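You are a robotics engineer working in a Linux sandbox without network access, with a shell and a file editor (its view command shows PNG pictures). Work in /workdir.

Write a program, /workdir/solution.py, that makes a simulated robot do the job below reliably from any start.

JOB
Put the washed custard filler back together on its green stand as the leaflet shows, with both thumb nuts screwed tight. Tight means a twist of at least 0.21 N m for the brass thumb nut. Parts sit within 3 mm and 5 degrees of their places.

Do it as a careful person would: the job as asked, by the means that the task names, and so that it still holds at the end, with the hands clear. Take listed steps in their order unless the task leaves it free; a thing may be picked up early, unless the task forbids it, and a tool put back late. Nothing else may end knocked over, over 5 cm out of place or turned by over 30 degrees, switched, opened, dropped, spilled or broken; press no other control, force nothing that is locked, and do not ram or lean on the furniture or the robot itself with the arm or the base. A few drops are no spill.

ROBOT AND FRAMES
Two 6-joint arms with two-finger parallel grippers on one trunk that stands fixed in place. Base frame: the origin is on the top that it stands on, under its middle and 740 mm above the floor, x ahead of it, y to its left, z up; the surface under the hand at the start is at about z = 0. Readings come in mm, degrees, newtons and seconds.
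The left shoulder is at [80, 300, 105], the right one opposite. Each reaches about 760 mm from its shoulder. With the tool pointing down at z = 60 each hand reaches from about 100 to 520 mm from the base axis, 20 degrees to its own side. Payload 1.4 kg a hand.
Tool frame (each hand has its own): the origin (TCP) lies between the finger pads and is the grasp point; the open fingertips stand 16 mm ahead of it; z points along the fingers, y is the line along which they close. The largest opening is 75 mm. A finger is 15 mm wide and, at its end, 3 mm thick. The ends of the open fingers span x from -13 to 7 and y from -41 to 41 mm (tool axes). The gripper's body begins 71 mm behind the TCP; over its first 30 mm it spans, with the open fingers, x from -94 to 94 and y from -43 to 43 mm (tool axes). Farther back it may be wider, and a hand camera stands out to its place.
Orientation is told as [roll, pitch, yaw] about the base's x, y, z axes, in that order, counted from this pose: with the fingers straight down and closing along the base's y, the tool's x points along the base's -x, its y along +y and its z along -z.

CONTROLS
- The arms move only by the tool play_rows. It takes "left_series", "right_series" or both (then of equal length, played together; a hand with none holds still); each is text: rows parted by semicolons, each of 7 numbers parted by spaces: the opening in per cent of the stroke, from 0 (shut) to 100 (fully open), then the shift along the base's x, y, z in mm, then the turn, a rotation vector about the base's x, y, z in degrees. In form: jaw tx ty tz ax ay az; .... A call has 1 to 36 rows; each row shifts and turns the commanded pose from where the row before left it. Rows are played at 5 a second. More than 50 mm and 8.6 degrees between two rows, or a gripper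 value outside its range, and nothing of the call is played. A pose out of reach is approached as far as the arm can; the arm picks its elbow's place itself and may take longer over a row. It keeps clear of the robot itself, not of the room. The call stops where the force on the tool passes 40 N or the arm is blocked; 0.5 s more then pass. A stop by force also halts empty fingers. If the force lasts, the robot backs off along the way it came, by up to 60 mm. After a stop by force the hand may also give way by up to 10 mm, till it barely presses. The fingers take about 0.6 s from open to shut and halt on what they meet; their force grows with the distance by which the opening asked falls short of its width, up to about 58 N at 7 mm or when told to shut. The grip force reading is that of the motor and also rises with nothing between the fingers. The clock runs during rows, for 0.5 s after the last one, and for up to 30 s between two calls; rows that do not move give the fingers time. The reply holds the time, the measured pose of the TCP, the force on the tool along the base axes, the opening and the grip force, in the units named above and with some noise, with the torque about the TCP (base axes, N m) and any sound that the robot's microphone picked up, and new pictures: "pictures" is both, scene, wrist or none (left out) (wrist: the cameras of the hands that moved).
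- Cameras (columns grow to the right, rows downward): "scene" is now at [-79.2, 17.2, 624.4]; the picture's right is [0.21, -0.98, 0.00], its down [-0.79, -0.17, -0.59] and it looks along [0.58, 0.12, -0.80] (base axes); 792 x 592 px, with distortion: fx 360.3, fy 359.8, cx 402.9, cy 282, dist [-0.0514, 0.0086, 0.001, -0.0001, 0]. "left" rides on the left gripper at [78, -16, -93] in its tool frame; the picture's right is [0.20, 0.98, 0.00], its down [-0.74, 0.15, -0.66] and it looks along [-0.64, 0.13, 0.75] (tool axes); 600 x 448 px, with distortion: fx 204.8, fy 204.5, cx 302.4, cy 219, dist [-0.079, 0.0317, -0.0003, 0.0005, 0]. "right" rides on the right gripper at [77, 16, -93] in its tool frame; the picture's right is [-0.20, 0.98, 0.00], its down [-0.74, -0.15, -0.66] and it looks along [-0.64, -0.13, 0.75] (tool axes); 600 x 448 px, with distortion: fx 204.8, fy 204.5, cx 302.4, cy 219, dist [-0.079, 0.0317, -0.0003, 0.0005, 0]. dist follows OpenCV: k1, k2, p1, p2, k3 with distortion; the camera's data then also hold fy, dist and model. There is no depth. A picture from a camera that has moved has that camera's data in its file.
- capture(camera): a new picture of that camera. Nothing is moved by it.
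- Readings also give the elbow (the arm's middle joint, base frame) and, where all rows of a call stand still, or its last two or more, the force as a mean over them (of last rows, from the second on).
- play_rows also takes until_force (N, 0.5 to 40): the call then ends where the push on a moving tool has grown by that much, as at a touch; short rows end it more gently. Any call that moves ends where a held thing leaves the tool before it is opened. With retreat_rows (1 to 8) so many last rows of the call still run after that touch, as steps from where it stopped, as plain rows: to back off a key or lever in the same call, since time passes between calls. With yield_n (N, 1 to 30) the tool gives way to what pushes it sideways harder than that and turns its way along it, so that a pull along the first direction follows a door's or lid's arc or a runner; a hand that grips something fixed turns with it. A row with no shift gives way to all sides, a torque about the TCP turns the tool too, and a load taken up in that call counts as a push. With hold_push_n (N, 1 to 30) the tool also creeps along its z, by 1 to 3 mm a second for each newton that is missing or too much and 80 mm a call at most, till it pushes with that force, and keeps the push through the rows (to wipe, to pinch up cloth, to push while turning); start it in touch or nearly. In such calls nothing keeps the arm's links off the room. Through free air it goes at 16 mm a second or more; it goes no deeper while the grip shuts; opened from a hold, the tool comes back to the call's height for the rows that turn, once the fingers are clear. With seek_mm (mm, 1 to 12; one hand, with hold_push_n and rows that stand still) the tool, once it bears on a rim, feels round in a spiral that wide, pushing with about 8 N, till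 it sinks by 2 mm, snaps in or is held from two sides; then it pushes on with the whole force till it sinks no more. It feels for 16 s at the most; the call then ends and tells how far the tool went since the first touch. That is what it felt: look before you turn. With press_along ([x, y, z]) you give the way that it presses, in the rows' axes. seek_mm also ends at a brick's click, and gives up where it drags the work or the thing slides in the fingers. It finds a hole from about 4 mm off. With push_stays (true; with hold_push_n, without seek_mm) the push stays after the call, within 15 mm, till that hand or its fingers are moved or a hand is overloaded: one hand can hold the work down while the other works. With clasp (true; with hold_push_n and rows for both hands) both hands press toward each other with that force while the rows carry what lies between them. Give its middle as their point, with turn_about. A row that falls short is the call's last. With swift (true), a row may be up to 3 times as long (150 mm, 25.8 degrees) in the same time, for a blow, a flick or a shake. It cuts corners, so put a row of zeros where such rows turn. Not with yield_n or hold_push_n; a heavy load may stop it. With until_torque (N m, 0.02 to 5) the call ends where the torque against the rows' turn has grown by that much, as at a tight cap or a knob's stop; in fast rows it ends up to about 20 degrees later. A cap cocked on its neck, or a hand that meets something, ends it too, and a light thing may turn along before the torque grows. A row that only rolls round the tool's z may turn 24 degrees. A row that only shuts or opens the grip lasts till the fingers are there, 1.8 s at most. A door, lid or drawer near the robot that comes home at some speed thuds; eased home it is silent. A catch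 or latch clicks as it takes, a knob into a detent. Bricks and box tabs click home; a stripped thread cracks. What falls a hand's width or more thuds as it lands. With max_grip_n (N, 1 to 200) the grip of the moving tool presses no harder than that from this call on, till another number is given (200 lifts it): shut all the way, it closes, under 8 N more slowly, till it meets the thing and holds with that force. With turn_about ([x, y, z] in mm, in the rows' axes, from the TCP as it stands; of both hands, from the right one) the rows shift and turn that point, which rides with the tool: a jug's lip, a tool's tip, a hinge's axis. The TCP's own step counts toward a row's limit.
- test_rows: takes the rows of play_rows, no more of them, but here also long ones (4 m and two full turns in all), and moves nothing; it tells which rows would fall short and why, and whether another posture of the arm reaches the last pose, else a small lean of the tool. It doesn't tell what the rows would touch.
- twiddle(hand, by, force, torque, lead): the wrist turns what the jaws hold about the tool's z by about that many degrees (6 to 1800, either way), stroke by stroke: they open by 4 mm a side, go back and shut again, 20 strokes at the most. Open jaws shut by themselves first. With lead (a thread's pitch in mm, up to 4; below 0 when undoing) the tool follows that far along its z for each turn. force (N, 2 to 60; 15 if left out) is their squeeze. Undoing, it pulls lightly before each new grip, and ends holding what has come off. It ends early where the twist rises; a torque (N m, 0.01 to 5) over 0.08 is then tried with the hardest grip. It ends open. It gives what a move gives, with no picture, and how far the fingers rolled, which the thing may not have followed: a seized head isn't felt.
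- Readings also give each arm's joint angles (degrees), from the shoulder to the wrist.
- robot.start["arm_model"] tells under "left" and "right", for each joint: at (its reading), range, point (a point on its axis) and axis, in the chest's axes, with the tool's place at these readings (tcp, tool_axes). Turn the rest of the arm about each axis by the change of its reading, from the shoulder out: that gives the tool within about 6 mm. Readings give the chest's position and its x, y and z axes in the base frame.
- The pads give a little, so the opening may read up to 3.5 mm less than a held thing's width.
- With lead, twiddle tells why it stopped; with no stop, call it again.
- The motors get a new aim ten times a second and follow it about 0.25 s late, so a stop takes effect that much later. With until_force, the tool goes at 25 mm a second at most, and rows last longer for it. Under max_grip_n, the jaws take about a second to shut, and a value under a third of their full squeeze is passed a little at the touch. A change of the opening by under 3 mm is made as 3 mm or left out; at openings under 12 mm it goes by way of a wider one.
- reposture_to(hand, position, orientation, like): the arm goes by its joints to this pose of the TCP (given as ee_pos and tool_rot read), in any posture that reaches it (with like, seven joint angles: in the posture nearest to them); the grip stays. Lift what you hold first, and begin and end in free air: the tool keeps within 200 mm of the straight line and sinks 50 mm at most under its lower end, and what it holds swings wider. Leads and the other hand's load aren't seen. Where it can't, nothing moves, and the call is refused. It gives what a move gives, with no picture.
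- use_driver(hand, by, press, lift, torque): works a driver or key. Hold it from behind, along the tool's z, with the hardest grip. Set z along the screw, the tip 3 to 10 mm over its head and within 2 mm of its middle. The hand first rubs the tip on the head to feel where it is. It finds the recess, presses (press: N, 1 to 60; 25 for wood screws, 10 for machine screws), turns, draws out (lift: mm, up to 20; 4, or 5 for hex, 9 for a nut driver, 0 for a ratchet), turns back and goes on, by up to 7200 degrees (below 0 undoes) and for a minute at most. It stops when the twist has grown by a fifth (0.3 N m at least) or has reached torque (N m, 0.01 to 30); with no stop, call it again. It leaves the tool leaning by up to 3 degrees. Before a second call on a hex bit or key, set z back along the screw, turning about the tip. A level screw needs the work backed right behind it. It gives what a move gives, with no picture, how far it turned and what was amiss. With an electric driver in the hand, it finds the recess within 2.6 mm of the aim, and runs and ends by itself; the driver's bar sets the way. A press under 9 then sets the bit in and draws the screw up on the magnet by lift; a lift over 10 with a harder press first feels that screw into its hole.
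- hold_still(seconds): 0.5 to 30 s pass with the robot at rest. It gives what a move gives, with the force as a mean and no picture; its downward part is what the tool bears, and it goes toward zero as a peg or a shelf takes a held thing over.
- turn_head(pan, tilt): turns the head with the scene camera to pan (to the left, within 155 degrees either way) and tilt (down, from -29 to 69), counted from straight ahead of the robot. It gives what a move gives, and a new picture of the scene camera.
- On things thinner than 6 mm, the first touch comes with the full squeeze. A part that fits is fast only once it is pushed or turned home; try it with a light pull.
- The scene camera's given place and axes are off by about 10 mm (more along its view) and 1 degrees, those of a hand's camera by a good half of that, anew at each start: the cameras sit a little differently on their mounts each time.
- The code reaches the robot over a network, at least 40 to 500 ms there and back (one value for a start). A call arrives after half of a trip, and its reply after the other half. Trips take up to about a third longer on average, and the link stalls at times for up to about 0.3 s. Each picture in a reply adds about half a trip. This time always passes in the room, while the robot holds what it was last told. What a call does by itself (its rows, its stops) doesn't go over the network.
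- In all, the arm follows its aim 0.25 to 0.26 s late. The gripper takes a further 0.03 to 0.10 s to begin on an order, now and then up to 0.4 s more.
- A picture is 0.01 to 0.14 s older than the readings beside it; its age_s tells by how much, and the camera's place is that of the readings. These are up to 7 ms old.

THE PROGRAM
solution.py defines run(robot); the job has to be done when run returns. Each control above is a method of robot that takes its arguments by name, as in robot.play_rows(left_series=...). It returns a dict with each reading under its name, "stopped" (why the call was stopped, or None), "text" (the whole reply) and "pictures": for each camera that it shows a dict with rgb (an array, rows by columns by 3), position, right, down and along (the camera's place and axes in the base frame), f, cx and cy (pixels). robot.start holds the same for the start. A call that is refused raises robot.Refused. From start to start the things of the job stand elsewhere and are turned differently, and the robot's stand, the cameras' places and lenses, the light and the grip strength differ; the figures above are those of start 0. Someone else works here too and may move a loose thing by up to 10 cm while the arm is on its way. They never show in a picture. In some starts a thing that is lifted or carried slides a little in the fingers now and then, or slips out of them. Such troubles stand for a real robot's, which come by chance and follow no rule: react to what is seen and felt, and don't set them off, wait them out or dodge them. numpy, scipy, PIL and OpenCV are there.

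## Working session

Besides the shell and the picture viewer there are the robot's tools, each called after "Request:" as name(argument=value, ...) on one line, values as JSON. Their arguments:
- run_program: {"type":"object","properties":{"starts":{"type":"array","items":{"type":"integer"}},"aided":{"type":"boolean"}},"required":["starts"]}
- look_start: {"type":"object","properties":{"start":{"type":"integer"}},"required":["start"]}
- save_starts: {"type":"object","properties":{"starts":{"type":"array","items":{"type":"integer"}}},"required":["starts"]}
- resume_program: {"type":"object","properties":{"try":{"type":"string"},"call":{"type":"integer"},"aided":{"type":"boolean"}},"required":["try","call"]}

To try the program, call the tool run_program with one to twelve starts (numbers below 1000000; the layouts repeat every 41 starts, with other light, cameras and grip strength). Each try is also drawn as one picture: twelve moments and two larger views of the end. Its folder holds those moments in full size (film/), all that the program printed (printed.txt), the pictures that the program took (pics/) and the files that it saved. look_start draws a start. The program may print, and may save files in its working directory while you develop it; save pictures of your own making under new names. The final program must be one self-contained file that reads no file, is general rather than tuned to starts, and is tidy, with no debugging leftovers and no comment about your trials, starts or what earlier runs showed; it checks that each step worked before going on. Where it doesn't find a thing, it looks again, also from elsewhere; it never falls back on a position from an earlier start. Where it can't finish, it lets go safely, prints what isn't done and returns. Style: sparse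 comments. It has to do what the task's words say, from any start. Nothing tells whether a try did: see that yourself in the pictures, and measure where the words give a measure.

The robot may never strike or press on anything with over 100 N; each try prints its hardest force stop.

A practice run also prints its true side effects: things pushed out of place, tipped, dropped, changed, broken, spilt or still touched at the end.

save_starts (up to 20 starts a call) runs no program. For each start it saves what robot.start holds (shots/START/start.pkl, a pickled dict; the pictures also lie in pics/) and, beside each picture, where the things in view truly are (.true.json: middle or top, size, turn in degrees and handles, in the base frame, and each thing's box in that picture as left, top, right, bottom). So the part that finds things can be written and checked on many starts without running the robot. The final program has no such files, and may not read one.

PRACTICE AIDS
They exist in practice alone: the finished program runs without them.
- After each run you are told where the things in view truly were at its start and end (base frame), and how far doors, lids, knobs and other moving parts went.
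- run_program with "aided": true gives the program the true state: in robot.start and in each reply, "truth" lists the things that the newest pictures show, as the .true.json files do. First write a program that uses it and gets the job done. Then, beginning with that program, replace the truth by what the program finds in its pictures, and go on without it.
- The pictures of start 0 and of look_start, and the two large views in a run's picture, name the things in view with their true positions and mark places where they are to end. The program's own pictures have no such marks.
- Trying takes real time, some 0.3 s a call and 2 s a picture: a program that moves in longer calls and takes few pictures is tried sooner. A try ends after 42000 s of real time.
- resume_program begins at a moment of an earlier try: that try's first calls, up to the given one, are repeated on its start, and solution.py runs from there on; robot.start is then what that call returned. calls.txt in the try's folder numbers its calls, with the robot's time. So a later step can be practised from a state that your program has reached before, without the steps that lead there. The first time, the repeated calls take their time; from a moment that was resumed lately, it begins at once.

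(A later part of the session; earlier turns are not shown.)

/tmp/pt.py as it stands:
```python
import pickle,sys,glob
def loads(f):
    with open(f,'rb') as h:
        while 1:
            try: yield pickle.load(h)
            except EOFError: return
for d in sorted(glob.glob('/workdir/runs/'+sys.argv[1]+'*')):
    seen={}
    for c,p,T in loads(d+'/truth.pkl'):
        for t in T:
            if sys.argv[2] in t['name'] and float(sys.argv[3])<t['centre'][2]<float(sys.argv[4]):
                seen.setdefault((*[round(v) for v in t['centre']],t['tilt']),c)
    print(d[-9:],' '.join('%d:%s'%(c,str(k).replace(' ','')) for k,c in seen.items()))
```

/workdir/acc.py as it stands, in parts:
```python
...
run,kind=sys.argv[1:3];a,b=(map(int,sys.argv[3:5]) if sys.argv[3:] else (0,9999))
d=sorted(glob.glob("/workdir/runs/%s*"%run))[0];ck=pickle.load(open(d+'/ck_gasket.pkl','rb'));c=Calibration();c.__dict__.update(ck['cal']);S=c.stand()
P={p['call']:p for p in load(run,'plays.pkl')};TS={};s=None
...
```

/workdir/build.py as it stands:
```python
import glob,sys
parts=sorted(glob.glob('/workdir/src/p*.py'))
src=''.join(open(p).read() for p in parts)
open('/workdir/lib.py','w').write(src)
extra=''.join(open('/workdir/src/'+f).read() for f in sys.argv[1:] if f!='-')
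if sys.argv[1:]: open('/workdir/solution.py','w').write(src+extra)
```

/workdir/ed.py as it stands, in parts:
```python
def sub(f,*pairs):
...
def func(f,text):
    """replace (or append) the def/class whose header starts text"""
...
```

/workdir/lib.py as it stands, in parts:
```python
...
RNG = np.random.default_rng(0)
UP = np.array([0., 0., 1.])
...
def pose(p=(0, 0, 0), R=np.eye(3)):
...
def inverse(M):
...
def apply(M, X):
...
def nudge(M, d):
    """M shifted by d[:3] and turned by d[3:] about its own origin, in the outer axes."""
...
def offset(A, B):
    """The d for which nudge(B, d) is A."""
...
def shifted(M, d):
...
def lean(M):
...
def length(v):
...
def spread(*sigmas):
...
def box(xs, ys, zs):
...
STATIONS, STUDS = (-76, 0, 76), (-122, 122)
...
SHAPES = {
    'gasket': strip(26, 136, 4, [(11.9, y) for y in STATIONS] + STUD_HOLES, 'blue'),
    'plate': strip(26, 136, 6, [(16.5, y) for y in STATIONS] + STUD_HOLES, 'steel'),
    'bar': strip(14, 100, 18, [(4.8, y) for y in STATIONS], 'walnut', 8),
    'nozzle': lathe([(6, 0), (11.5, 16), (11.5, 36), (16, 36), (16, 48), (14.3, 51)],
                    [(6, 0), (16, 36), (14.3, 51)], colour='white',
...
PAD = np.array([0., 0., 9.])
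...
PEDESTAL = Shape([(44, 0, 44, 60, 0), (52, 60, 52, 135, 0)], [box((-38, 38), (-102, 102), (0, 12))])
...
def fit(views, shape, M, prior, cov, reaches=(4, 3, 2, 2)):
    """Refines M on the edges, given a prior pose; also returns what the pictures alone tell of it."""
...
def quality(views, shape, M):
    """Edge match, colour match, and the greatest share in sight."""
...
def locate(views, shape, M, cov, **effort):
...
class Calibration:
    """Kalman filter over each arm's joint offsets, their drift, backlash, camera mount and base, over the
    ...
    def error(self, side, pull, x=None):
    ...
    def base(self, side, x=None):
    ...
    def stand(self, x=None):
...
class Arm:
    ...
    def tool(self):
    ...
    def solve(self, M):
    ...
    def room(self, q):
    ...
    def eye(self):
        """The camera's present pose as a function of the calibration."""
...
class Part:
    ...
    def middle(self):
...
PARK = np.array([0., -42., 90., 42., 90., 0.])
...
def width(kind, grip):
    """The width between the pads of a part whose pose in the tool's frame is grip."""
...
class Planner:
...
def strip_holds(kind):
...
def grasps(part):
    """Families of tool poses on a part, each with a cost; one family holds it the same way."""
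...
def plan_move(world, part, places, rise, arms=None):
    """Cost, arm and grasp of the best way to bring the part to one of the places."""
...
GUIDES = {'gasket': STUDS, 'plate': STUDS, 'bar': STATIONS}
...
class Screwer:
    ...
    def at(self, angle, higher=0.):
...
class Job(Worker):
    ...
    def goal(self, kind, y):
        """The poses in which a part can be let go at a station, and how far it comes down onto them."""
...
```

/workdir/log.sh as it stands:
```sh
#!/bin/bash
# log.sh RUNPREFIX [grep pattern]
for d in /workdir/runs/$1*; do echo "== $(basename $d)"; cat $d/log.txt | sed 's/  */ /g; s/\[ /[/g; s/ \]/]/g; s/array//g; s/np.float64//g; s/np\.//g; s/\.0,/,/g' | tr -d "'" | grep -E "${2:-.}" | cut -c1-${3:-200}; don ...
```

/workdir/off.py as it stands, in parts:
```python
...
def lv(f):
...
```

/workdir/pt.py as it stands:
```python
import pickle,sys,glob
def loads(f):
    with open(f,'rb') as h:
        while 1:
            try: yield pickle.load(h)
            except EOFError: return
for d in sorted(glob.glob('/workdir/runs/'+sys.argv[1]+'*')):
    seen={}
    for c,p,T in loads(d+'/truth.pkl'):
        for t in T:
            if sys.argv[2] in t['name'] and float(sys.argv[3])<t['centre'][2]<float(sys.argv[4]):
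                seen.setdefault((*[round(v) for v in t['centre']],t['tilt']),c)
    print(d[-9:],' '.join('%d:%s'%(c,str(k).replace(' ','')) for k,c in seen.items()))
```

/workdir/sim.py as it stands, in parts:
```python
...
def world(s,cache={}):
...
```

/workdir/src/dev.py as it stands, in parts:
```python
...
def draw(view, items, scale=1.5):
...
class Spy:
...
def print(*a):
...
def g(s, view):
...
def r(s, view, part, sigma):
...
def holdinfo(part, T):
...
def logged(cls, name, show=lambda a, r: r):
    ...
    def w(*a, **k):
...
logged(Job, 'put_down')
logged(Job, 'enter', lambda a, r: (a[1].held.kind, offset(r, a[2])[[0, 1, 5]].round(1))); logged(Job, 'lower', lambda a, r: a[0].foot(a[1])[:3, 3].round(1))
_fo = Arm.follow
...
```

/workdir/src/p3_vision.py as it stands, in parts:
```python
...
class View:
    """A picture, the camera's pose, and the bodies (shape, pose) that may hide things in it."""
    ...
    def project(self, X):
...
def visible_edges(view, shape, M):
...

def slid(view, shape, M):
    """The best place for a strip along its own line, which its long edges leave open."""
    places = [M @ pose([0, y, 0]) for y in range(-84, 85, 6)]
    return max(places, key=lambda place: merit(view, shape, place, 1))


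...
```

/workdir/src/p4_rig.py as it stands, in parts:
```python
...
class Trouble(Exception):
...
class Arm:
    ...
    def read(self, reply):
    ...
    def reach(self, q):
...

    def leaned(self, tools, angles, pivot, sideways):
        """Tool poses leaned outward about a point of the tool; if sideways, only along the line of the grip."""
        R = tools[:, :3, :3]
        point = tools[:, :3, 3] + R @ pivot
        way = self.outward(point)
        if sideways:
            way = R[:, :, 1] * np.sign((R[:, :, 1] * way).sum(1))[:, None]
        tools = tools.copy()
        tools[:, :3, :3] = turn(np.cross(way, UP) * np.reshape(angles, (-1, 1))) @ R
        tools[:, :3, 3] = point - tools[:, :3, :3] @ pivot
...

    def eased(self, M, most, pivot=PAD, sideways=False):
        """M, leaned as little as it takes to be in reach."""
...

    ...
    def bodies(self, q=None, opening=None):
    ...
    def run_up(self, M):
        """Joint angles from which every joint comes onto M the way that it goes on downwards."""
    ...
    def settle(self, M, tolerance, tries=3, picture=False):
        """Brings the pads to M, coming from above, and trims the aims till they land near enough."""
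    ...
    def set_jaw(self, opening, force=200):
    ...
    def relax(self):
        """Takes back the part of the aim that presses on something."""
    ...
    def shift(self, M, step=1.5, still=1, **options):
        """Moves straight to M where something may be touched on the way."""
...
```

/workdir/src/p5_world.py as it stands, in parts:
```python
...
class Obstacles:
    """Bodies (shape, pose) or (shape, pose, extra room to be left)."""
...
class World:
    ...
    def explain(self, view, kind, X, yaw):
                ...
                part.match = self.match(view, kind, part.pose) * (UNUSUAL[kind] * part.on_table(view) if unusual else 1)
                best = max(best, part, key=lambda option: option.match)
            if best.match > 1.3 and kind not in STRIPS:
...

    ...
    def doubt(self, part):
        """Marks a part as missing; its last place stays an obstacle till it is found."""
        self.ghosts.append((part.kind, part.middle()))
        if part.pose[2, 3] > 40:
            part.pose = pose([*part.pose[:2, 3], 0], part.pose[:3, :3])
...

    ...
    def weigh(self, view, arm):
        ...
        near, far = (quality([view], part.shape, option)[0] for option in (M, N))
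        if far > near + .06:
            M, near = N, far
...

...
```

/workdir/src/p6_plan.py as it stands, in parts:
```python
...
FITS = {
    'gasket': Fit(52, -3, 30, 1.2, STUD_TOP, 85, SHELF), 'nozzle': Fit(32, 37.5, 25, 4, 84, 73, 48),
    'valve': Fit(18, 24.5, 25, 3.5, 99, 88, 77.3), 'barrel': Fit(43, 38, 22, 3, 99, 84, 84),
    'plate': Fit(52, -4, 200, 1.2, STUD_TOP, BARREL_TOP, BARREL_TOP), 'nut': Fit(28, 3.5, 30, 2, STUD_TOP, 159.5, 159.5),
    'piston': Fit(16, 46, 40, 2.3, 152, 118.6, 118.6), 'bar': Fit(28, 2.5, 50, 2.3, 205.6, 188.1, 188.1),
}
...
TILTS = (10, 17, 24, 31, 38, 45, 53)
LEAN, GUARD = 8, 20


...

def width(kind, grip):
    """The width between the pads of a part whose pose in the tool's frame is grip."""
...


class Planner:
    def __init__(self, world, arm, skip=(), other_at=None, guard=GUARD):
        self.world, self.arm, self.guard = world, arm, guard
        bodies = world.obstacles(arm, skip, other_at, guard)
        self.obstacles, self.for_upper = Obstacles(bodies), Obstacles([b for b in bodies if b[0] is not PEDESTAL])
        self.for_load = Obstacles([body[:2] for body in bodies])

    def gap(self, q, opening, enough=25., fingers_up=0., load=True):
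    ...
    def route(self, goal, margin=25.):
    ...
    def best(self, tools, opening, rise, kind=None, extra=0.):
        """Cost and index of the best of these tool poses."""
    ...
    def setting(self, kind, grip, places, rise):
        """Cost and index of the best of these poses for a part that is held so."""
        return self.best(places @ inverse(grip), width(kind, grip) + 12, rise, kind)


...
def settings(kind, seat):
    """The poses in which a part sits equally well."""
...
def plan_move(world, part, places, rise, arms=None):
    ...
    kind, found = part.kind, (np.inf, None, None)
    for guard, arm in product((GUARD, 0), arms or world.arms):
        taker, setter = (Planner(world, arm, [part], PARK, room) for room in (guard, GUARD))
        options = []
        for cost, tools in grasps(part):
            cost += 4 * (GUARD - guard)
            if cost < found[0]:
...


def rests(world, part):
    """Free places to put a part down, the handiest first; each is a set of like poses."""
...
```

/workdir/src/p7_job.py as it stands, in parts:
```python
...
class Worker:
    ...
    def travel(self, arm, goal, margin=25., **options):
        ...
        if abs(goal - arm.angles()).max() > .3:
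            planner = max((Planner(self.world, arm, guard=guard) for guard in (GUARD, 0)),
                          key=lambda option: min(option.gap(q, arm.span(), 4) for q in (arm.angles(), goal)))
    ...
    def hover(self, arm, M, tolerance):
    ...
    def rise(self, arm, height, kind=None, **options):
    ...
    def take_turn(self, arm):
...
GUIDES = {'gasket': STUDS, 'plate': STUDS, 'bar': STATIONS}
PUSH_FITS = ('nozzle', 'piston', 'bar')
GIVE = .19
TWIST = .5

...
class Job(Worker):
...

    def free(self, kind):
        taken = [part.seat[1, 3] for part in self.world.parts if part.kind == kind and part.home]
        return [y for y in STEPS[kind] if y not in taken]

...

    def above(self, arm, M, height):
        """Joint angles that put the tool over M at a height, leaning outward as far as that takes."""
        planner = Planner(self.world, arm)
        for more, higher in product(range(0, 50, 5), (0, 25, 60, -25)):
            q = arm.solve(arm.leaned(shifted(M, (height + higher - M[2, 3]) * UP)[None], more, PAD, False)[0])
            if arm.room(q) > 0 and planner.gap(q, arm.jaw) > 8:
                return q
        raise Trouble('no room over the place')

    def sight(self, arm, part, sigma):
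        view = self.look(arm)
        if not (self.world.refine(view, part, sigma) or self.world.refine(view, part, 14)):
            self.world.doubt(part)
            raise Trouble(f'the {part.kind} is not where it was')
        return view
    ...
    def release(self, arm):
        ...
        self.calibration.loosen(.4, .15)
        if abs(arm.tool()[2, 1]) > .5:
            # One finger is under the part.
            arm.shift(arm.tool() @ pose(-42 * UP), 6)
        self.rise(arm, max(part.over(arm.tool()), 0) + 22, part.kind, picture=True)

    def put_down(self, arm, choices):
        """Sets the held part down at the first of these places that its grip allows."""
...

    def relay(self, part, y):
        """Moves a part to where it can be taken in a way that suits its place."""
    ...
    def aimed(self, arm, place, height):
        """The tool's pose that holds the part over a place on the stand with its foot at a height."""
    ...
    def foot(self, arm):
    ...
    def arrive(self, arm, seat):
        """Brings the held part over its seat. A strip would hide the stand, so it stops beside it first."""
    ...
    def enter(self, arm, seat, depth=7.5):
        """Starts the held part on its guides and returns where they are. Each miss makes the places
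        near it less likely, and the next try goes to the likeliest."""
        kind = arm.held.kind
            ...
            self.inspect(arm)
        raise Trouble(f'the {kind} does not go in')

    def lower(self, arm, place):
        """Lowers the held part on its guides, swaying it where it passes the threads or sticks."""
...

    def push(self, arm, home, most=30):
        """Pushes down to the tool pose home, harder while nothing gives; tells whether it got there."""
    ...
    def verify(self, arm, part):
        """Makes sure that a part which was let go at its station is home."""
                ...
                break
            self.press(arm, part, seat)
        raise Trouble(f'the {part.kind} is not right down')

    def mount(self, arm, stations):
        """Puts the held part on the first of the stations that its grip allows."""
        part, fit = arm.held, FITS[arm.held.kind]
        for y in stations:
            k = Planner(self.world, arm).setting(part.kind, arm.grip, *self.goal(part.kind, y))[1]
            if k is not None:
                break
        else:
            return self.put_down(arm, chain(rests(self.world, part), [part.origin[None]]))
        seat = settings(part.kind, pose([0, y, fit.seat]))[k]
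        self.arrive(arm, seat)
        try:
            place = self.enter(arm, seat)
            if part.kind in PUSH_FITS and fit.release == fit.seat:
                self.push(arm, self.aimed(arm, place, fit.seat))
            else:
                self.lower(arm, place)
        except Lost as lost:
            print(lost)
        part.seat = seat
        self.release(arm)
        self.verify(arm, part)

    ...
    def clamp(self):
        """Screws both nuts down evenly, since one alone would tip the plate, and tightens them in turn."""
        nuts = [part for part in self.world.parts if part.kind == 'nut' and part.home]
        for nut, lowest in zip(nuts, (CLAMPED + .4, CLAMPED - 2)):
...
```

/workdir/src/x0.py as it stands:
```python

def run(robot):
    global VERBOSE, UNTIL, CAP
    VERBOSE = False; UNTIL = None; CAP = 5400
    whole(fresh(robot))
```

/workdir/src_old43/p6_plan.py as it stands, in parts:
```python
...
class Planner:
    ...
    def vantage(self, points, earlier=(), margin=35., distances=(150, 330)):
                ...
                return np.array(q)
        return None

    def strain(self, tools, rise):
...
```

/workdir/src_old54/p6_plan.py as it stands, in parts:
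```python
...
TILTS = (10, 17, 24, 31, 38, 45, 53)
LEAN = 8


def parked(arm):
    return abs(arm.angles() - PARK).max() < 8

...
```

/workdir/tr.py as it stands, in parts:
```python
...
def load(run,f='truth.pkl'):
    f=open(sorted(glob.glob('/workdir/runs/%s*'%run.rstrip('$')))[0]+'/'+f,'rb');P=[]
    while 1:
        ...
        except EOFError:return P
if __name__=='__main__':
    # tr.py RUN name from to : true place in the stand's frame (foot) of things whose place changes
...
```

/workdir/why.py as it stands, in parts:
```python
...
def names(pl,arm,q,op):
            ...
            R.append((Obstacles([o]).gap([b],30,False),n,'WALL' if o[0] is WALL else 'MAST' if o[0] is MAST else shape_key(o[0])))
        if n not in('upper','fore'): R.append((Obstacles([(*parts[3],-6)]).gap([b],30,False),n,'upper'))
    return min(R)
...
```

```bash
cd /workdir && cat > /tmp/w1.py <<'E'
from why import *
for run,tag,kind,xy in (('054_start36','valve','barrel',(148,294)),('054_start13','valve','barrel',(157,259)),('054_start2','gasket','nozzle',(151,276)),('054_start1','gasket','nozzle',(157,338))):
    job=at(run,tag);w=job.world
    for a in job.arms: a.q=PARK.copy();a.aim=PARK.copy()
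    p=min([p for p in w.parts if p.kind==kind],key=lambda p:length(p.middle()[:2]-xy))
    if length(p.middle()[:2]-xy)>20: p=Part(kind,pose([*xy,0]));w.parts.append(p)
    arm=job.arms[0];print(run,p.middle(),'base',(job.calibration.base(1)@pose([60,300,0]))[:3,3],'err',job.calibration.error(1,0),[plan_move(w,p,*job.goal(kind,y))[0] for y in STATIONS])
    pl=Planner(w,arm,[p],PARK,0);pl.skip=[p];L=[]
    for cost,tools in grasps(p):
        for T in tools:
            q=arm.solve(T)
            if arm.room(q)>0:
                op=width(kind,inverse(T)@p.pose)+18;q2=arm.solve(shifted(T,40*UP));g=names(pl,arm,q,op);g2=names(pl,arm,q2,op)
                L.append((round(min(g[0],g2[0])),round(g[0]),g[1],g[2],round(g2[0]),g2[1],g2[2],holdinfo(p,T),round(float(arm.room(q))),round(float(arm.room(q2))),q.round().astype(int).tolist()))
    [print('     ',*l) for l in sorted(L)[::-1][:7]]
E
./py /tmp/w1.py
```

```text
054_start36 [148. 294.  31.] base [ 72.83 300.32  -0.95] err [-1.1   0.5   1.08  2.57 -2.82  0.06] [inf, inf, inf]
      4 5 fingers PEDESTAL 4 fingers upper -22 14 3 [-16, -9, 138, 74, 85, 14]
      4 5 fingers PEDESTAL 4 fingers PEDESTAL -31 12 2 [-17, 0, 135, 76, 84, 11]
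      2 2 palm SHAPES["rack"] 4 fingers PEDESTAL -38 10 0 [-18, 8, 133, 77, 83, 10]
      1 5 fingers PEDESTAL 1 fingers upper -12 16 5 [-13, -21, 141, 72, 87, 17]
      -2 -2 camera upper 5 camera upper -38 10 0 [-8, 9, 132, 78, 86, 5]
      -2 -2 camera upper 4 camera upper -38 9 -1 [2, 10, 131, 78, 89, 1]
      -3 0 fingers PEDESTAL -3 fingers PEDESTAL -31 12 2 [-27, -2, 137, 75, 81, 16]
054_start13 [155.35 258.09  30.27] base [ 57.67 298.56  -1.19] err [ 0.28  1.2   0.04 -0.47  1.09 -0.83] [np.float64(133.12983265923452), np.float64(111.4830785539294), np.float64(109.57989557786111)]
      22 22 fingers SHAPES["rack"] 27 camera upper -12 15 5 [7, -13, 137, 69, 86, 21]
      20 20 fingers SHAPES["rack"] 21 fingers upper -12 15 5 [1, -15, 138, 69, 84, 30]
      18 18 fingers SHAPES["rack"] 24 camera upper -22 12 2 [4, -2, 133, 72, 83, 18]
      18 18 camera PEDESTAL 22 fingers upper 0 18 9 [12, -26, 142, 66, 90, 27]
      16 16 fingers SHAPES["rack"] 25 fingers upper -22 13 3 [-3, -5, 135, 72, 81, 25]
      14 14 camera upper 19 camera upper -31 8 -2 [10, 9, 127, 76, 85, 9]
      13 15 fingers SHAPES["rack"] 13 fingers upper -22 13 3 [-11, -9, 138, 71, 78, 33]
054_start2 [145.23 280.53  26.06] base [ 60. 300.   0.] err [0. 0. 0. 0. 0. 0.] [np.float64(142.2290232787691), np.float64(139.5422381906909), np.float64(139.41752097807213)]
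      12 13 fingers PEDESTAL 12 fingers PEDESTAL -31 10 0 [-13, 0, 134, 75, 81, 15]
      11 13 fingers PEDESTAL 11 fingers upper -22 12 2 [-11, -9, 137, 73, 83, 18]
      8 10 fingers upper 8 fingers upper -12 14 4 [-7, -20, 141, 71, 85, 22]
      6 6 camera upper 10 camera upper -38 7 -3 [-4, 10, 130, 78, 84, 8]
      6 6 camera upper 10 camera upper -12 14 4 [0, -19, 140, 71, 87, 14]
      5 5 camera upper 9 camera upper -31 9 -1 [-4, 2, 133, 76, 84, 10]
      5 5 camera upper 8 camera upper -22 12 2 [-2, -7, 136, 73, 85, 12]
054_start1 [156.6  333.77  25.42] base [ 61.26 298.22  -0.59] err [ 0.09  0.4   0.33  0.64  0.81 -1.63] [np.float64(151.03418682927517), np.float64(135.15621754736492), np.float64(131.82079538906547)]
      20 20 fingers SHAPES["rack"] 24 fingers upper -12 16 6 [-38, -16, 138, 69, 85, 22]
      19 20 fingers SHAPES["rack"] 19 fingers upper -22 14 3 [-48, -8, 137, 72, 80, 25]
      19 19 fingers SHAPES["rack"] 20 fingers upper -31 11 1 [-51, 1, 134, 74, 78, 21]
      18 18 fingers SHAPES["rack"] 23 camera upper -22 13 3 [-41, -5, 134, 72, 83, 18]
      17 17 fingers SHAPES["rack"] 21 fingers upper -38 9 -1 [-53, 8, 132, 76, 76, 18]
      15 17 fingers upper 15 fingers upper -12 16 6 [-44, -19, 140, 70, 84, 30]
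      14 14 fingers upper 17 fingers upper 0 18 9 [-32, -29, 143, 67, 90, 28]
```

```bash
cd /workdir && cat > acc2.py <<'E'
import sys,glob,pickle,os
from tr import load
from lib import *
np.set_printoptions(precision=1,suppress=True,linewidth=200)
def rows(d):
    if not os.path.exists(d+'/ck_gasket.pkl'): return
    ck=pickle.load(open(d+'/ck_gasket.pkl','rb'));c=Calibration();c.__dict__.update(ck['cal']);S=c.stand();TS={};s=None
    f=open(d+'/truth.pkl','rb')
    while 1:
        try: n,p,T=pickle.load(f)
        except EOFError: break
        s=next((t for t in T if 'stand' in t['name']),s);TS[n]=s
    for f in sorted(glob.glob(d+'/v/*held_*')):
        v=pickle.load(open(f,'rb'));k=f.split('_')[-1][:-4]
        X=apply(v['M'],SHAPES[k].centre);e=apply(inverse(S),X);s=TS[v['call']]
        ts=[t for t in v['truth'] if t['name'].endswith(k)]
        if not ts: continue
        t=min(ts,key=lambda t:length(t['centre']-X));r=S[:3,:3].T@(np.array(t['centre'])-[*s['centre'][:2],0])
        yield f,k,v,e-r,lean(v['M']),t['tilt']
if __name__=='__main__':
  for run in sys.argv[1:]:
    for d in sorted(glob.glob('/workdir/runs/%s*'%run)):
        out=[];last=None;n=0
        for f,k,v,err,l,t in rows(d):
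            G=inverse(v['tool'])@v['M'];n+=1
            if last and last[0]==k and v['call']-last[2]<7:
                j=offset(G,last[1]);j[:3]=apply(G@inverse(last[1]),PAD)-PAD
                if length(j[:3])>1.5 or length(j[3:5])>2.5: out.append('%d %s JUMP%s'%(v['call'],k,j[:5].round().astype(int).tolist()))
            if length(err)>2.3 or abs(min(l,180-l)-min(t,180-t))>3: out.append('%d %s err%s l%.0f/%d'%(v['call'],k,err.round().astype(int).tolist(),l,t))
            last=k,G,v['call']
        print(d[14:],n,'; '.join(out[:7]).replace(', ',','))
E
python acc2.py 050 054
```

```text
050_start12 82 27 gasket err[2,1,-1] l1/1; 36 gasket err[2,2,0] l1/2; 37 gasket err[1,2,0] l1/2; 42 gasket err[2,2,0] l1/2; 43 gasket err[2,2,-1] l1/2; 44 gasket err[2,2,0] l1/2; 49 gasket err[2,1,0] l1/2
050_start16 46 27 gasket err[-1,-3,0] l6/7; 32 gasket err[0,-2,1] l1/2; 36 gasket err[0,-3,1] l1/2; 37 gasket err[0,-3,0] l0/1; 224 plate err[2,0,2] l0/0
050_start17 9 
050_start3 24 
050_start4 127 129 valve err[-1,2,-1] l1/1; 170 barrel err[-1,2,2] l2/1; 185 plate err[-1,77,3] l2/2; 186 plate err[1,77,0] l1/1; 187 plate err[0,76,0] l0/0; 188 plate err[1,76,1] l1/1; 189 plate err[1,76,1] l0/0
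050_start5 7 29 gasket JUMP[0,0,0,0,-3]
050_start6 11 29 gasket err[-2,0,0] l1/1
050_start7 19 
054_start1 11 
054_start13 18 
054_start17 29 127 valve err[1,-3,-2] l1/1; 187 barrel err[1,-3,1] l1/1
054_start19 42 487 piston err[1,2,-2] l1/0; 490 piston err[1,2,-2] l0/0
054_start2 9 41 nozzle err[3,-3,-1] l2/2; 77 nozzle err[2,-2,-1] l1/0
054_start22 240 232 plate err[0,2,1] l0/1; 474 piston err[1,1,-1] l0/0; 567 bar err[1,2,-15] l8/1; 568 bar err[4,3,-14] l0/9; 570 bar err[4,5,-14] l1/9; 571 bar err[4,4,-14] l2/10; 573 bar err[4,5,-14] l1/9
054_start36 15 
054_start5 29 
054_start6 34 30 gasket JUMP[0,0,0,0,3]; 31 gasket JUMP[0,0,-1,0,4]; 32 gasket JUMP[0,0,0,0,4]
054_start8 33 29 gasket JUMP[1,0,5,0,0]; 110 nozzle err[1,0,2] l2/2; 142 valve err[2,-1,0] l0/0; 209 barrel err[3,3,3] l0/1; 542 piston err[2,0,-1] l0/0; 565 piston err[3,-1,-1] l1/0; 594 piston err[3,-2,-1] l1/1
```

```bash
cd /workdir && cat > /tmp/w2.py <<'E'
from off import *
def covs(tool,expected):
    lever = np.eye(6)
    lever[:3, 3:] = np.radians(np.cross(np.eye(3), expected[:3, 3] - apply(tool, PAD)).T)
    lever = lever @ np.kron(np.eye(2), tool[:3, :3])
    return [lever @ spread(*s) @ lever.T for s in ((1.2, .4, 1, 1, 2.5, 1), (5, .6, 5, 1.5, 10, 1.5))]
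sh=SHAPES['bar'];ims=[]
for n in (123,124,127,133):
    v=lv('/workdir/runs/054_start22/v/%d_held_bar.pkl'%n);tool=v.d['tool'];G=inverse(tool)@v.d['M']
    hold=min((h for _,h in strip_holds('bar') if abs(float(holdinfo(Part('bar',pose()),h).split('/')[0])-45)<1),key=lambda h:length(offset(h,inverse(G))))
    E=tool@inverse(hold);snug,slid_=covs(tool,E)
    M=fit([v],sh,E,E,snug,(3,2,2))[0];print(n,'near',np.array(quality([v],sh,M)),offset(M,E),'wrong',np.array(quality([v],sh,v.d['M'])))
    for k in range(2): N=locate([v],sh,E,slid_,count=600,rounds=5);print('    far',np.array(quality([v],sh,N)),offset(N,E))
    ims.append(draw(v,[(sh,M,(0,255,255)),(sh,E,(0,0,255))],4)[560:1000,950:1450])
cv2.imwrite('/tmp/m.png',np.hstack(ims[:2]))
E
./py /tmp/w2.py
```

```text
123 near [0.65 0.27 0.56] [-0.72  0.14  0.27  0.14  0.47  0.17] wrong [0.72 0.77 0.68]
    far [0.42 0.24 0.57] [ 2.41 -2.37  1.8  -0.51 -1.43 -1.77]
    far [0.66 0.27 0.54] [-1.01  0.09  0.37  0.19  0.51  0.35]
124 near [0.7  0.15 0.54] [-1.06  0.1   0.35  0.21  0.36  0.58] wrong [0.79 0.5  0.68]
    far [0.56 0.15 0.52] [-1.52  0.12 -1.   -2.44  1.02  0.81]
    far [0.64 0.22 0.54] [-0.89  3.97 -3.9  -3.52  1.06  0.41]
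127 near [0.68 0.17 0.56] [-0.85  0.07  0.3   0.15  0.43  0.38] wrong [0.8  0.49 0.69]
    far [0.81 0.46 0.68] [  1.63   1.87 -14.5   -8.32   0.67  -1.22]
    far [0.81 0.46 0.68] [  1.64   1.86 -14.51  -8.33   0.67  -1.23]
133 near [0.68 0.15 0.56] [-0.75  0.05  0.25  0.09  0.32  0.31] wrong [0.88 0.44 0.67]
    far [0.85 0.45 0.68] [  1.85   2.1  -14.47  -8.33   0.8   -1.31]
    far [0.85 0.45 0.68] [  1.85   2.1  -14.47  -8.33   0.79  -1.32]
```

View /tmp/m.png

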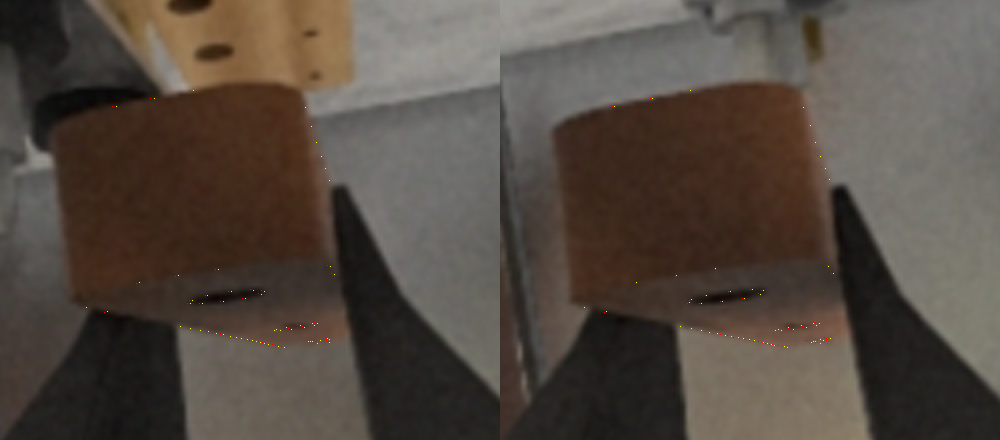

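```bash
cd /workdir && cat > /tmp/w3.py <<'E'
from off import *
import collections
def covs(tool,expected):
    lever = np.eye(6)
    lever[:3, 3:] = np.radians(np.cross(np.eye(3), expected[:3, 3] - apply(tool, PAD)).T)
    lever = lever @ np.kron(np.eye(2), tool[:3, :3])
    return lever,[lever @ spread(*s) @ lever.T for s in ((1.2, .4, 1, 1, 2.5, 1), (5, .6, 5, 1.5, 10, 1.5))]
out=[]
for f in sorted(sum([glob.glob('/workdir/runs/054_start%d/v/*held*'%s) for s in (5,6,8,17,19)],[]))[int(sys.argv[1])::2]:
    k=f.split('_')[-1][:-4];sh=SHAPES[k];v=lv(f);tool=v.d['tool'];T=v.d['M']
    for size in (0,1):
        E=nudge(T,covs(tool,T)[0]@RNG.normal(0,np.array([3,0,3,0,5,0])*size+[.5,.2,.5,.3,.5,.3]));snug,sl=covs(tool,E)[1]
        M=fit([v],sh,E,E,snug,(3,2,2))[0];N=locate([v],sh,E,sl,count=600,rounds=5);G=box([0],GUIDES.get(k,[0]),[0])
        out.append((k,size,quality([v],sh,M)[0],quality([v],sh,N)[0],*(length(apply(X,G)-apply(T,G)).max() for X in (M,N))))
pickle.dump(out,open('/tmp/w3_%s.pkl'%sys.argv[1],'wb'))
E
./py /tmp/w3.py 0 & ./py /tmp/w3.py 1; wait; python - <<'E'
import pickle,numpy as np
o=sum((pickle.load(open('/tmp/w3_%d.pkl'%k,'rb')) for k in (0,1)),[])
for k in 'gasket nozzle valve barrel plate nut piston bar'.split():
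  for size in (0,1):
    A=np.array([r[2:] for r in o if r[0]==k and r[1]==size]);n,f,en,ef=A.T
    R=[f>n+.06,(f>n+.08)&(n<.6),f>n+.15]
    print(k,size,len(A),'near %.2f/%.2f'%(n.min(),np.median(n)),[(int((np.where(r,ef,en)>2.5).sum())) for r in R],'best',int((np.minimum(en,ef)>2.5).sum()),'bad near',np.sort(n[en>2.5]).round(2)[-4:])
E
```

```text
gasket 0 44 near 0.77/0.86 [0, 0, 0] best 0 bad near []
gasket 1 44 near 0.25/0.49 [3, 8, 3] best 0 bad near [0.72 0.8  0.8  0.85]
nozzle 0 15 near 0.55/0.67 [0, 0, 0] best 0 bad near []
nozzle 1 15 near 0.00/0.26 [1, 1, 2] best 1 bad near [0.26 0.4  0.56 0.73]
valve 0 15 near 0.52/0.63 [0, 0, 0] best 0 bad near []
valve 1 15 near -0.06/0.32 [4, 5, 5] best 1 bad near [0.57 0.6  0.65 0.66]
barrel 0 15 near 0.57/0.67 [0, 0, 0] best 0 bad near []
barrel 1 15 near 0.17/0.37 [1, 1, 3] best 1 bad near [0.4  0.44 0.5  0.56]
plate 0 34 near 0.65/0.75 [0, 0, 0] best 0 bad near []
plate 1 34 near 0.11/0.36 [0, 3, 3] best 0 bad near [0.6  0.66 0.7  0.71]
nut 0 10 near 0.62/0.77 [0, 0, 0] best 0 bad near []
nut 1 10 near -0.02/0.19 [0, 0, 0] best 0 bad near [0.18 0.19 0.59 0.59]
piston 0 16 near 0.67/0.77 [0, 0, 0] best 0 bad near []
piston 1 16 near 0.15/0.74 [0, 0, 0] best 0 bad near [0.28 0.31 0.31 0.36]
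bar 0 28 near 0.59/0.75 [1, 1, 1] best 0 bad near [0.67]
bar 1 28 near -0.06/0.48 [11, 11, 11] best 11 bad near [0.55 0.58 0.59 0.66]
```

```bash
cd /workdir && ./log.sh 054_start22 '^\S+ \S+ \S+ [^q]' 140 | sed -n '/checkpoint gasket/,/checkpoint nozzle/p' | grep -vE "lower|enter"; python pt.py 054 nozzle 0 30 | cut -c1-330; grep -E "put_down|pick \('nozzle" runs/054_start1/log.txt | cut -c1-120
```

```text
[47 192s p25] checkpoint gasket
[55 218s p27] pick (nozzle, left, [185, 522, -0.0], 10)
[62 238s p29] on_seat (nozzle, 0, 15.6)
[73 259s p30] push True
[76 264s p31] on_seat (nozzle, 0, 0.7)
[77 269s p32] gauge True [0.8 0.8 0.43] jump [2.54 1.65 0.5 0.19 -0.27 0.11] stand [371.86 204.26] 2.29
[84 287s p34] pick (nozzle, left, [171, 317, 1.0], -22)
[91 305s p36] on_seat (nozzle, -76, 7.9)
[108 343s p37] push False
[111 348s p38] on_seat (nozzle, -76, 0.2)
[112 355s p39] refine nozzle False [0.03 0.09 1.] at [606.33 632.2 8.69] lean 77.8 jump [0. 0. 0. 0. 0. 0.]
[112 355s p39] refine nozzle False [0.03 0.09 1.] at [606.33 632.2 8.69] lean 77.8 jump [0. 0. 0. 0. 0. 0.]
[112 355s p39] >> the nozzle is not where it was
[114 357s p40] adopt nozzle [539. 573. 29.] lean 0 match 1.74
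[114 357s p40] scan hand [nozzle] -> [] 1.0s
[121 375s p42] pick (nozzle, left, [539, 572, 3.0], 31)
[128 394s p44] on_seat (nozzle, 76, -0.4)
[128 394s p44] checkpoint nozzle
54_start1 1:(113,49,26,0) 1:(277,525,13,78) 3:(157,338,26,0) 44:(113,49,26,1)
4_start13 1:(487,134,26,0) 1:(400,86,26,0) 1:(523,287,26,0) 64:(399,85,26,1) 109:(487,133,26,1)
4_start17 1:(614,206,26,0) 1:(223,-14,26,0) 1:(207,-99,26,0) 45:(223,-14,26,1) 62:(207,-99,26,1) 76:(614,206,26,1)
4_start19 1:(464,424,26,0) 1:(166,-20,26,0) 1:(595,287,26,0) 48:(166,-20,26,1) 80:(595,287,26,1)
54_start2 1:(233,226,26,0) 1:(151,276,26,0) 1:(153,427,26,0) 75:(153,427,26,1)
4_start22 1:(175,315,26,0) 1:(190,519,26,0) 1:(541,568,26,0) 54:(189,520,26,2) 83:(175,315,26,1) 120:(541,568,26,1)
4_start36 1:(148,194,26,0) 1:(418,470,26,0) 1:(247,429,26,0) 47:(247,428,26,1) 97:(418,469,26,1)
54_start5 1:(272,320,26,0) 1:(523,111,26,0) 1:(172,212,26,0) 48:(172,211,26,1) 63:(271,320,26,1) 97:(523,110,26,1)
54_start6 1:(422,428,26,0) 1:(229,407,26,0) 1:(321,684,26,0) 78:(321,684,26,1) 95:(422,429,26,0)
54_start8 1:(83,153,26,0) 1:(543,11,26,0) 1:(387,76,13,78) 68:(543,12,26,1) 108:(386,77,13,78)
[45 174s p23] pick ('nozzle', 'right', [111.0, 45.0, -0.0], '10')
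[72 237s p29] pick ('nozzle', 'left', [272.0, 551.0, 9.0], '39')
```

```bash
cd /workdir && cat > /tmp/e1.py <<'E'
from ed import *
sub('p6_plan.py',"LEAN, GUARD = 8, 20\n","""LEAN = 8
# Room left to the robot's own body: what its guard always accepts, and the least that it may.
ROOMY, SNUG = 20, -3
BACK = pose([0, 0, -42])
""","guard=GUARD):","guard=ROOMY):","product((GUARD, 0), arms","product((ROOMY, SNUG), arms","in (guard, GUARD))","in (guard, ROOMY))","cost += 4 * (GUARD - guard)","cost += 80 * (guard == SNUG)",
"""        self.obstacles, self.for_upper = Obstacles(bodies), Obstacles([b for b in bodies if b[0] is not PEDESTAL])
        self.for_load = Obstacles([body[:2] for body in bodies])
""","""        self.obstacles, self.for_load = Obstacles(bodies), Obstacles([body[:2] for body in bodies])
        self.for_upper = Obstacles([body for body in bodies if body[0].high[2] > PEDESTAL.high[2] or body[1][2, 3] > 60])
""",
"""        return self.best(places @ inverse(grip), width(kind, grip) + 12, rise, kind)
""","""        tools = places @ inverse(grip)
        trapped = sideways(tools) & (self.arm.room(self.arm.solve(tools @ BACK)) < 4)
        return self.best(tools, width(kind, grip) + 12, rise, kind, np.where(trapped, np.inf, 0))
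""","""def width(kind, grip):""",'''def sideways(tool):
    """Whether one finger is under the other, so that the hand has to back out before it can rise."""
    return abs(tool[..., 2, 1]) > .5


def width(kind, grip):''')
sub('p4_rig.py',"def leaned(self, tools, angles, pivot, sideways):","def leaned(self, tools, angles, pivot, rolled):","if sideways, only along","if rolled, only along","        if sideways:","        if rolled:","pivot=PAD, sideways=False","pivot=PAD, rolled=False","angles, pivot, sideways)\n","angles, pivot, rolled)\n")
sub('p3_vision.py','def slid(view','''def extent(view, shape, M):
    """How many spots of the picture the edges pass through."""
    return len(np.unique(np.round(view.project(visible_edges(view, shape, M)[0]) / 3), axis=0))


def slid(view''')
sub('p5_world.py',"        if far > near + .06:","        if far > near + .06 and extent(view, part.shape, N) > .75 * extent(view, part.shape, M):",
"        self.ghosts.append((part.kind, part.middle()))\n","",
"best = max(best, part, key=lambda option: option.match)","best = max(best, part, key=lambda p: p.match + .15 * (p.match > 1 and lean(p.pose) < 20))")
sub('p7_job.py',"for guard in (GUARD, 0))","for guard in (ROOMY, SNUG))",
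"""            self.world.doubt(part)
            raise Trouble(f'the {part.kind} is not where""","""            self.world.ghosts.append((part.kind, part.middle()))
            self.world.doubt(part)
            raise Trouble(f'the {part.kind} is not where""",
"""        if abs(arm.tool()[2, 1]) > .5:
            # One finger is under the part.
            arm.shift(arm.tool() @ pose(-42 * UP), 6)
""","""        if sideways(arm.tool()):
            arm.shift(arm.tool() @ BACK, 6)
""")
func('p7_job.py','''
    def above(self, arm, M, height):
        """Joint angles that put the tool over M at a height, leaned or shifted outward as far as that takes."""
        planner, outward = Planner(self.world, arm), arm.outward(M[:3, 3])
        for out, more, higher in product((0, 25, 50, 75), range(0, 50, 5), (0, 25, 60, -25)):
            over = shifted(M, (height + higher - M[2, 3]) * UP + out * outward)
            q = arm.solve(arm.leaned(over[None], more, PAD, False)[0])
            if arm.room(q) > 0 and planner.gap(q, arm.jaw) > 8:
                return q
        raise Trouble('no room over the place')
''')
func('p7_job.py','''
    def press(self, part, seat):
        """Pushes a part home, gripped so that it stays straight; returns the arm. A piston that is nearly
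        down is pushed by its collar instead, which also sets it upright."""
        kind, proud, opening = part.kind, part.seat[2, 3] - seat[2, 3], FITS[part.kind].width + 12
        options = [(cost, M) for cost, tools in grasps(Part(kind, self.calibration.stand() @ seat)) for M in tools]
        costs, tools = map(np.array, zip(*options))
        for arm in sorted(self.arms, key=parked):
            k = Planner(self.world, arm, [part], PARK).best(tools, opening, proud + 15, kind, 2 * costs)[1]
            if k is not None:
                break
        else:
            raise Trouble(f'the {kind} cannot be pressed')
        self.take_turn(arm)
        arm.jaw, home = opening, shifted(tools[k], 1.5 * UP)
        grasp = shifted(home, proud * UP)
        self.hover(arm, shifted(grasp, (part.over(grasp) + 10) * UP), 2)
        arm.settle(grasp, 1.)
        if kind == 'piston' and proud < 5:
            self.push(arm, shifted(home, -8 * UP), 24)
        else:
            arm.set_jaw(0)
            self.push(arm, home, 36)
        arm.relax()
        arm.set_jaw(opening)
        self.rise(arm, part.over(grasp) + proud + 15, kind, picture=True)
        return arm
''')
sub('p7_job.py',"            self.press(arm, part, seat)","            arm = self.press(part, seat)","def push(self, arm, home, most=30):","def push(self, arm, home, most):",
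"        raise Trouble(f'the {kind} does not go in')\n","        return None\n",
'''"""Starts the held part on its guides and returns where they are. Each miss makes the places
        near it less likely, and the next try goes to the likeliest."""''','''"""Starts the held part on its guides and returns where they are, or None. Each miss makes the
        places near it less likely, and the next try goes to the likeliest."""''')
func('p7_job.py','''
    def mount(self, arm, stations):
        """Puts the held part on the first of the stations that its grip allows."""
        part, kind = arm.held, arm.held.kind
        for y in stations:
            k = Planner(self.world, arm).setting(kind, arm.grip, *self.goal(kind, y))[1]
            if k is not None:
                break
        else:
            return self.set_aside(arm)
        seat = settings(kind, pose([0, y, FITS[kind].seat]))[k]
        self.arrive(arm, seat)
        if not self.insert(arm, seat):
            self.rise(arm, 20, kind)
            self.set_aside(arm)
            for piston in self.placed('piston') * (kind == 'bar'):
                self.press(piston, piston.seat)
            raise Trouble(f'the {kind} does not go in')
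        part.seat = seat
        self.release(arm)
        self.verify(arm, part)
''')
sub('p7_job.py',"    def mount(self, arm",'''    def insert(self, arm, seat):
        """Takes the held part down its guides; tells whether the fingers may open."""
        kind = arm.held.kind
        fit = FITS[kind]
        try:
            place = self.enter(arm, seat)
            if place is None:
                return False
            if kind in FORCES:
                self.push(arm, self.aimed(arm, place, fit.seat), FORCES[kind])
            else:
                self.lower(arm, place)
        except Lost as lost:
            print(lost)
            return True
        return kind != 'bar' or self.foot(arm)[2, 3] < fit.entry - 9

    def mount(self, arm''',
"PUSH_FITS = ('nozzle', 'piston', 'bar')\n","PUSH_FITS = ('nozzle', 'piston', 'bar')\nFORCES = {'piston': 30, 'bar': 16}\n",
"    def relay(self",'''    def set_aside(self, arm):
        self.put_down(arm, chain(rests(self.world, arm.held), [arm.held.origin[None]]))

    def relay(self''',
'''    def free(self, kind):
        taken = [part.seat[1, 3] for part in self.world.parts if part.kind == kind and part.home]
''','''    def placed(self, kind):
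        return [part for part in self.world.parts if part.kind == kind and part.home]

    def free(self, kind):
        taken = [part.seat[1, 3] for part in self.placed(kind)]
''',"nuts = [part for part in self.world.parts if part.kind == 'nut' and part.home]","nuts = self.placed('nut')")
E
./py /tmp/e1.py; cat >> /tmp/w2.py <<'E'
    print(extent(v,sh,M),extent(v,sh,v.d['M']))
E
python - <<'E'
s=open('/tmp/w2.py').read().split('\n');s=[l for l in s if 'imwrite' not in l and 'for k in range(2)' not in l];open('/tmp/w2.py','w').write('\n'.join(s))
E
./py /tmp/w2.py; sed -i 's/PARK,0)/PARK,-3)/; s/parts\[3\],-6/parts[3],-9/' why.py /tmp/w1.py; cat >> /tmp/w1.py <<'E'
    c,a,T=plan_move(w,p,*job.goal(kind,0));a.jaw=FITS[kind].width+18;q=job.above(a,T,125);print('above',q,a.reach(q)[:3,3]);a.q=q-job.calibration.error(1,0);a.aim=a.q
    v=View(job.robot.start['pictures']['left'],a.reach(q)@job.calibration.mount(1),a.bodies()[:2]);print('share',visible_edges(v,p.shape,p.pose)[2],v.project(p.middle()))
    g=a.run_up(a.eased(shifted(T,(p.over(T)+21)*UP),16))[0];print(np.array(Planner(w,a,guard=-3).route(g,15)))
E
./py /tmp/w1.py | grep -v '^      '
```

```text
123 near [0.65 0.27 0.56] [-0.72  0.14  0.27  0.14  0.47  0.17] wrong [0.72 0.77 0.68]
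41 32
124 near [0.7  0.15 0.54] [-1.06  0.1   0.35  0.21  0.36  0.58] wrong [0.79 0.5  0.68]
44 32
127 near [0.68 0.17 0.56] [-0.85  0.07  0.3   0.15  0.43  0.38] wrong [0.8  0.49 0.69]
44 24
133 near [0.68 0.15 0.56] [-0.75  0.05  0.25  0.09  0.32  0.31] wrong [0.88 0.44 0.67]
43 30
054_start36 [148. 294.  31.] base [ 72.83 300.32  -0.95] err [-1.1   0.5   1.08  2.57 -2.82  0.06] [np.float64(151.8911767579147), np.float64(150.38265433606998), np.float64(151.84069534502953)]
above [-11.52  -2.21 120.97  83.17  83.23  17.23] [200.86 293.32 100.  ]
share 1.0 [335.27 142.  ]
[[-11.52  -2.21 120.97  83.17  83.23  17.23]
 [-16.19 -13.63 129.57  85.97  84.03  12.83]]
054_start13 [155.35 258.09  30.27] base [ 57.67 298.56  -1.19] err [ 0.28  1.2   0.04 -0.47  1.09 -0.83] [np.float64(129.10950255474845), np.float64(107.46274844944332), np.float64(105.55956547337503)]
above [ 17.1  -38.48 123.54  83.2   94.63  31.84] [153.17 257.84 149.86]
share 1.0 [308.72 114.02]
[[ 17.1  -38.48 123.54  83.2   94.63  31.84]
 [ 17.43 -35.48 133.51  75.83  94.62  32.02]]
054_start2 [145.23 280.53  26.06] base [ 60. 300.   0.] err [0. 0. 0. 0. 0. 0.] [np.float64(138.30104205234028), np.float64(135.61425696426215), np.float64(135.48953975164335)]
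above [ -4.76 -16.97 127.86  80.01  84.97  24.76] [171.31 276.21 100.  ]
share 1.0 [322.62 156.86]
[[ -4.76 -16.97 127.86  80.01  84.97  24.76]
 [ -8.12 -22.97 132.96  80.62  84.78  21.43]]
054_start1 [156.6  333.77  25.42] base [ 61.26 298.22  -0.59] err [ 0.09  0.4   0.33  0.64  0.81 -1.63] [np.float64(151.03418682927517), np.float64(133.49574220048007), np.float64(114.0844395289789)]
above [-32.22 -52.02 120.02  83.94  90.4   28.95] [153.13 331.39 184.07]
share 1.0 [346.29  80.14]
[[-32.22 -52.02 120.02  83.94  90.4   28.95]
 [-25.6  -38.95 136.63  74.92  94.97  34.03]]
```

```bash
cd /workdir && cat > /tmp/e1.py <<'E'
from ed import *
sub('p5_world.py',"        if far > near + .06 and extent(view, part.shape, N) > .75 * extent(view, part.shape, M):","        if far * min(1, extent(view, part.shape, N) / (.95 * extent(view, part.shape, M) + 1e-6)) > near + .06:")
E
./py /tmp/e1.py; sed -i 's/CAP = 5400/CAP = 4000/' src/x0.py; sed -i "s/logged(Job, 'enter', lambda a, r: (a\[1\].held.kind, offset/logged(Job, 'enter', lambda a, r: (a[1].held.kind, r is not None and offset/" src/dev.py; cat >> src/dev.py <<'E'
logged(Arm, 'allowed')
E
python build.py dev.py x0.py && python -c "import solution" && (python t3.py 19 23 & python t3.py 22 10; wait); free -m | head -2
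```

```text
19 gas:R55(10/0) pla:R44(17/-0) bar:R42(57/30f) 7s
22 gas:L65(10/0) noz:L57(-12) pla:L69(24/-0) bar:L47(96/-44f) 8s
23 gas:R57(-17/12) pla:R50(-17/-0) bar:R38(97/44f) 7s
10 gas:L63(10/-30) pla:L72(24/-0) nut:L120(17) bar:relay0R(-0/0) 7s
               total        used        free      shared  buff/cache   available
Mem:            3984         369        2828          13        1032        3615
```

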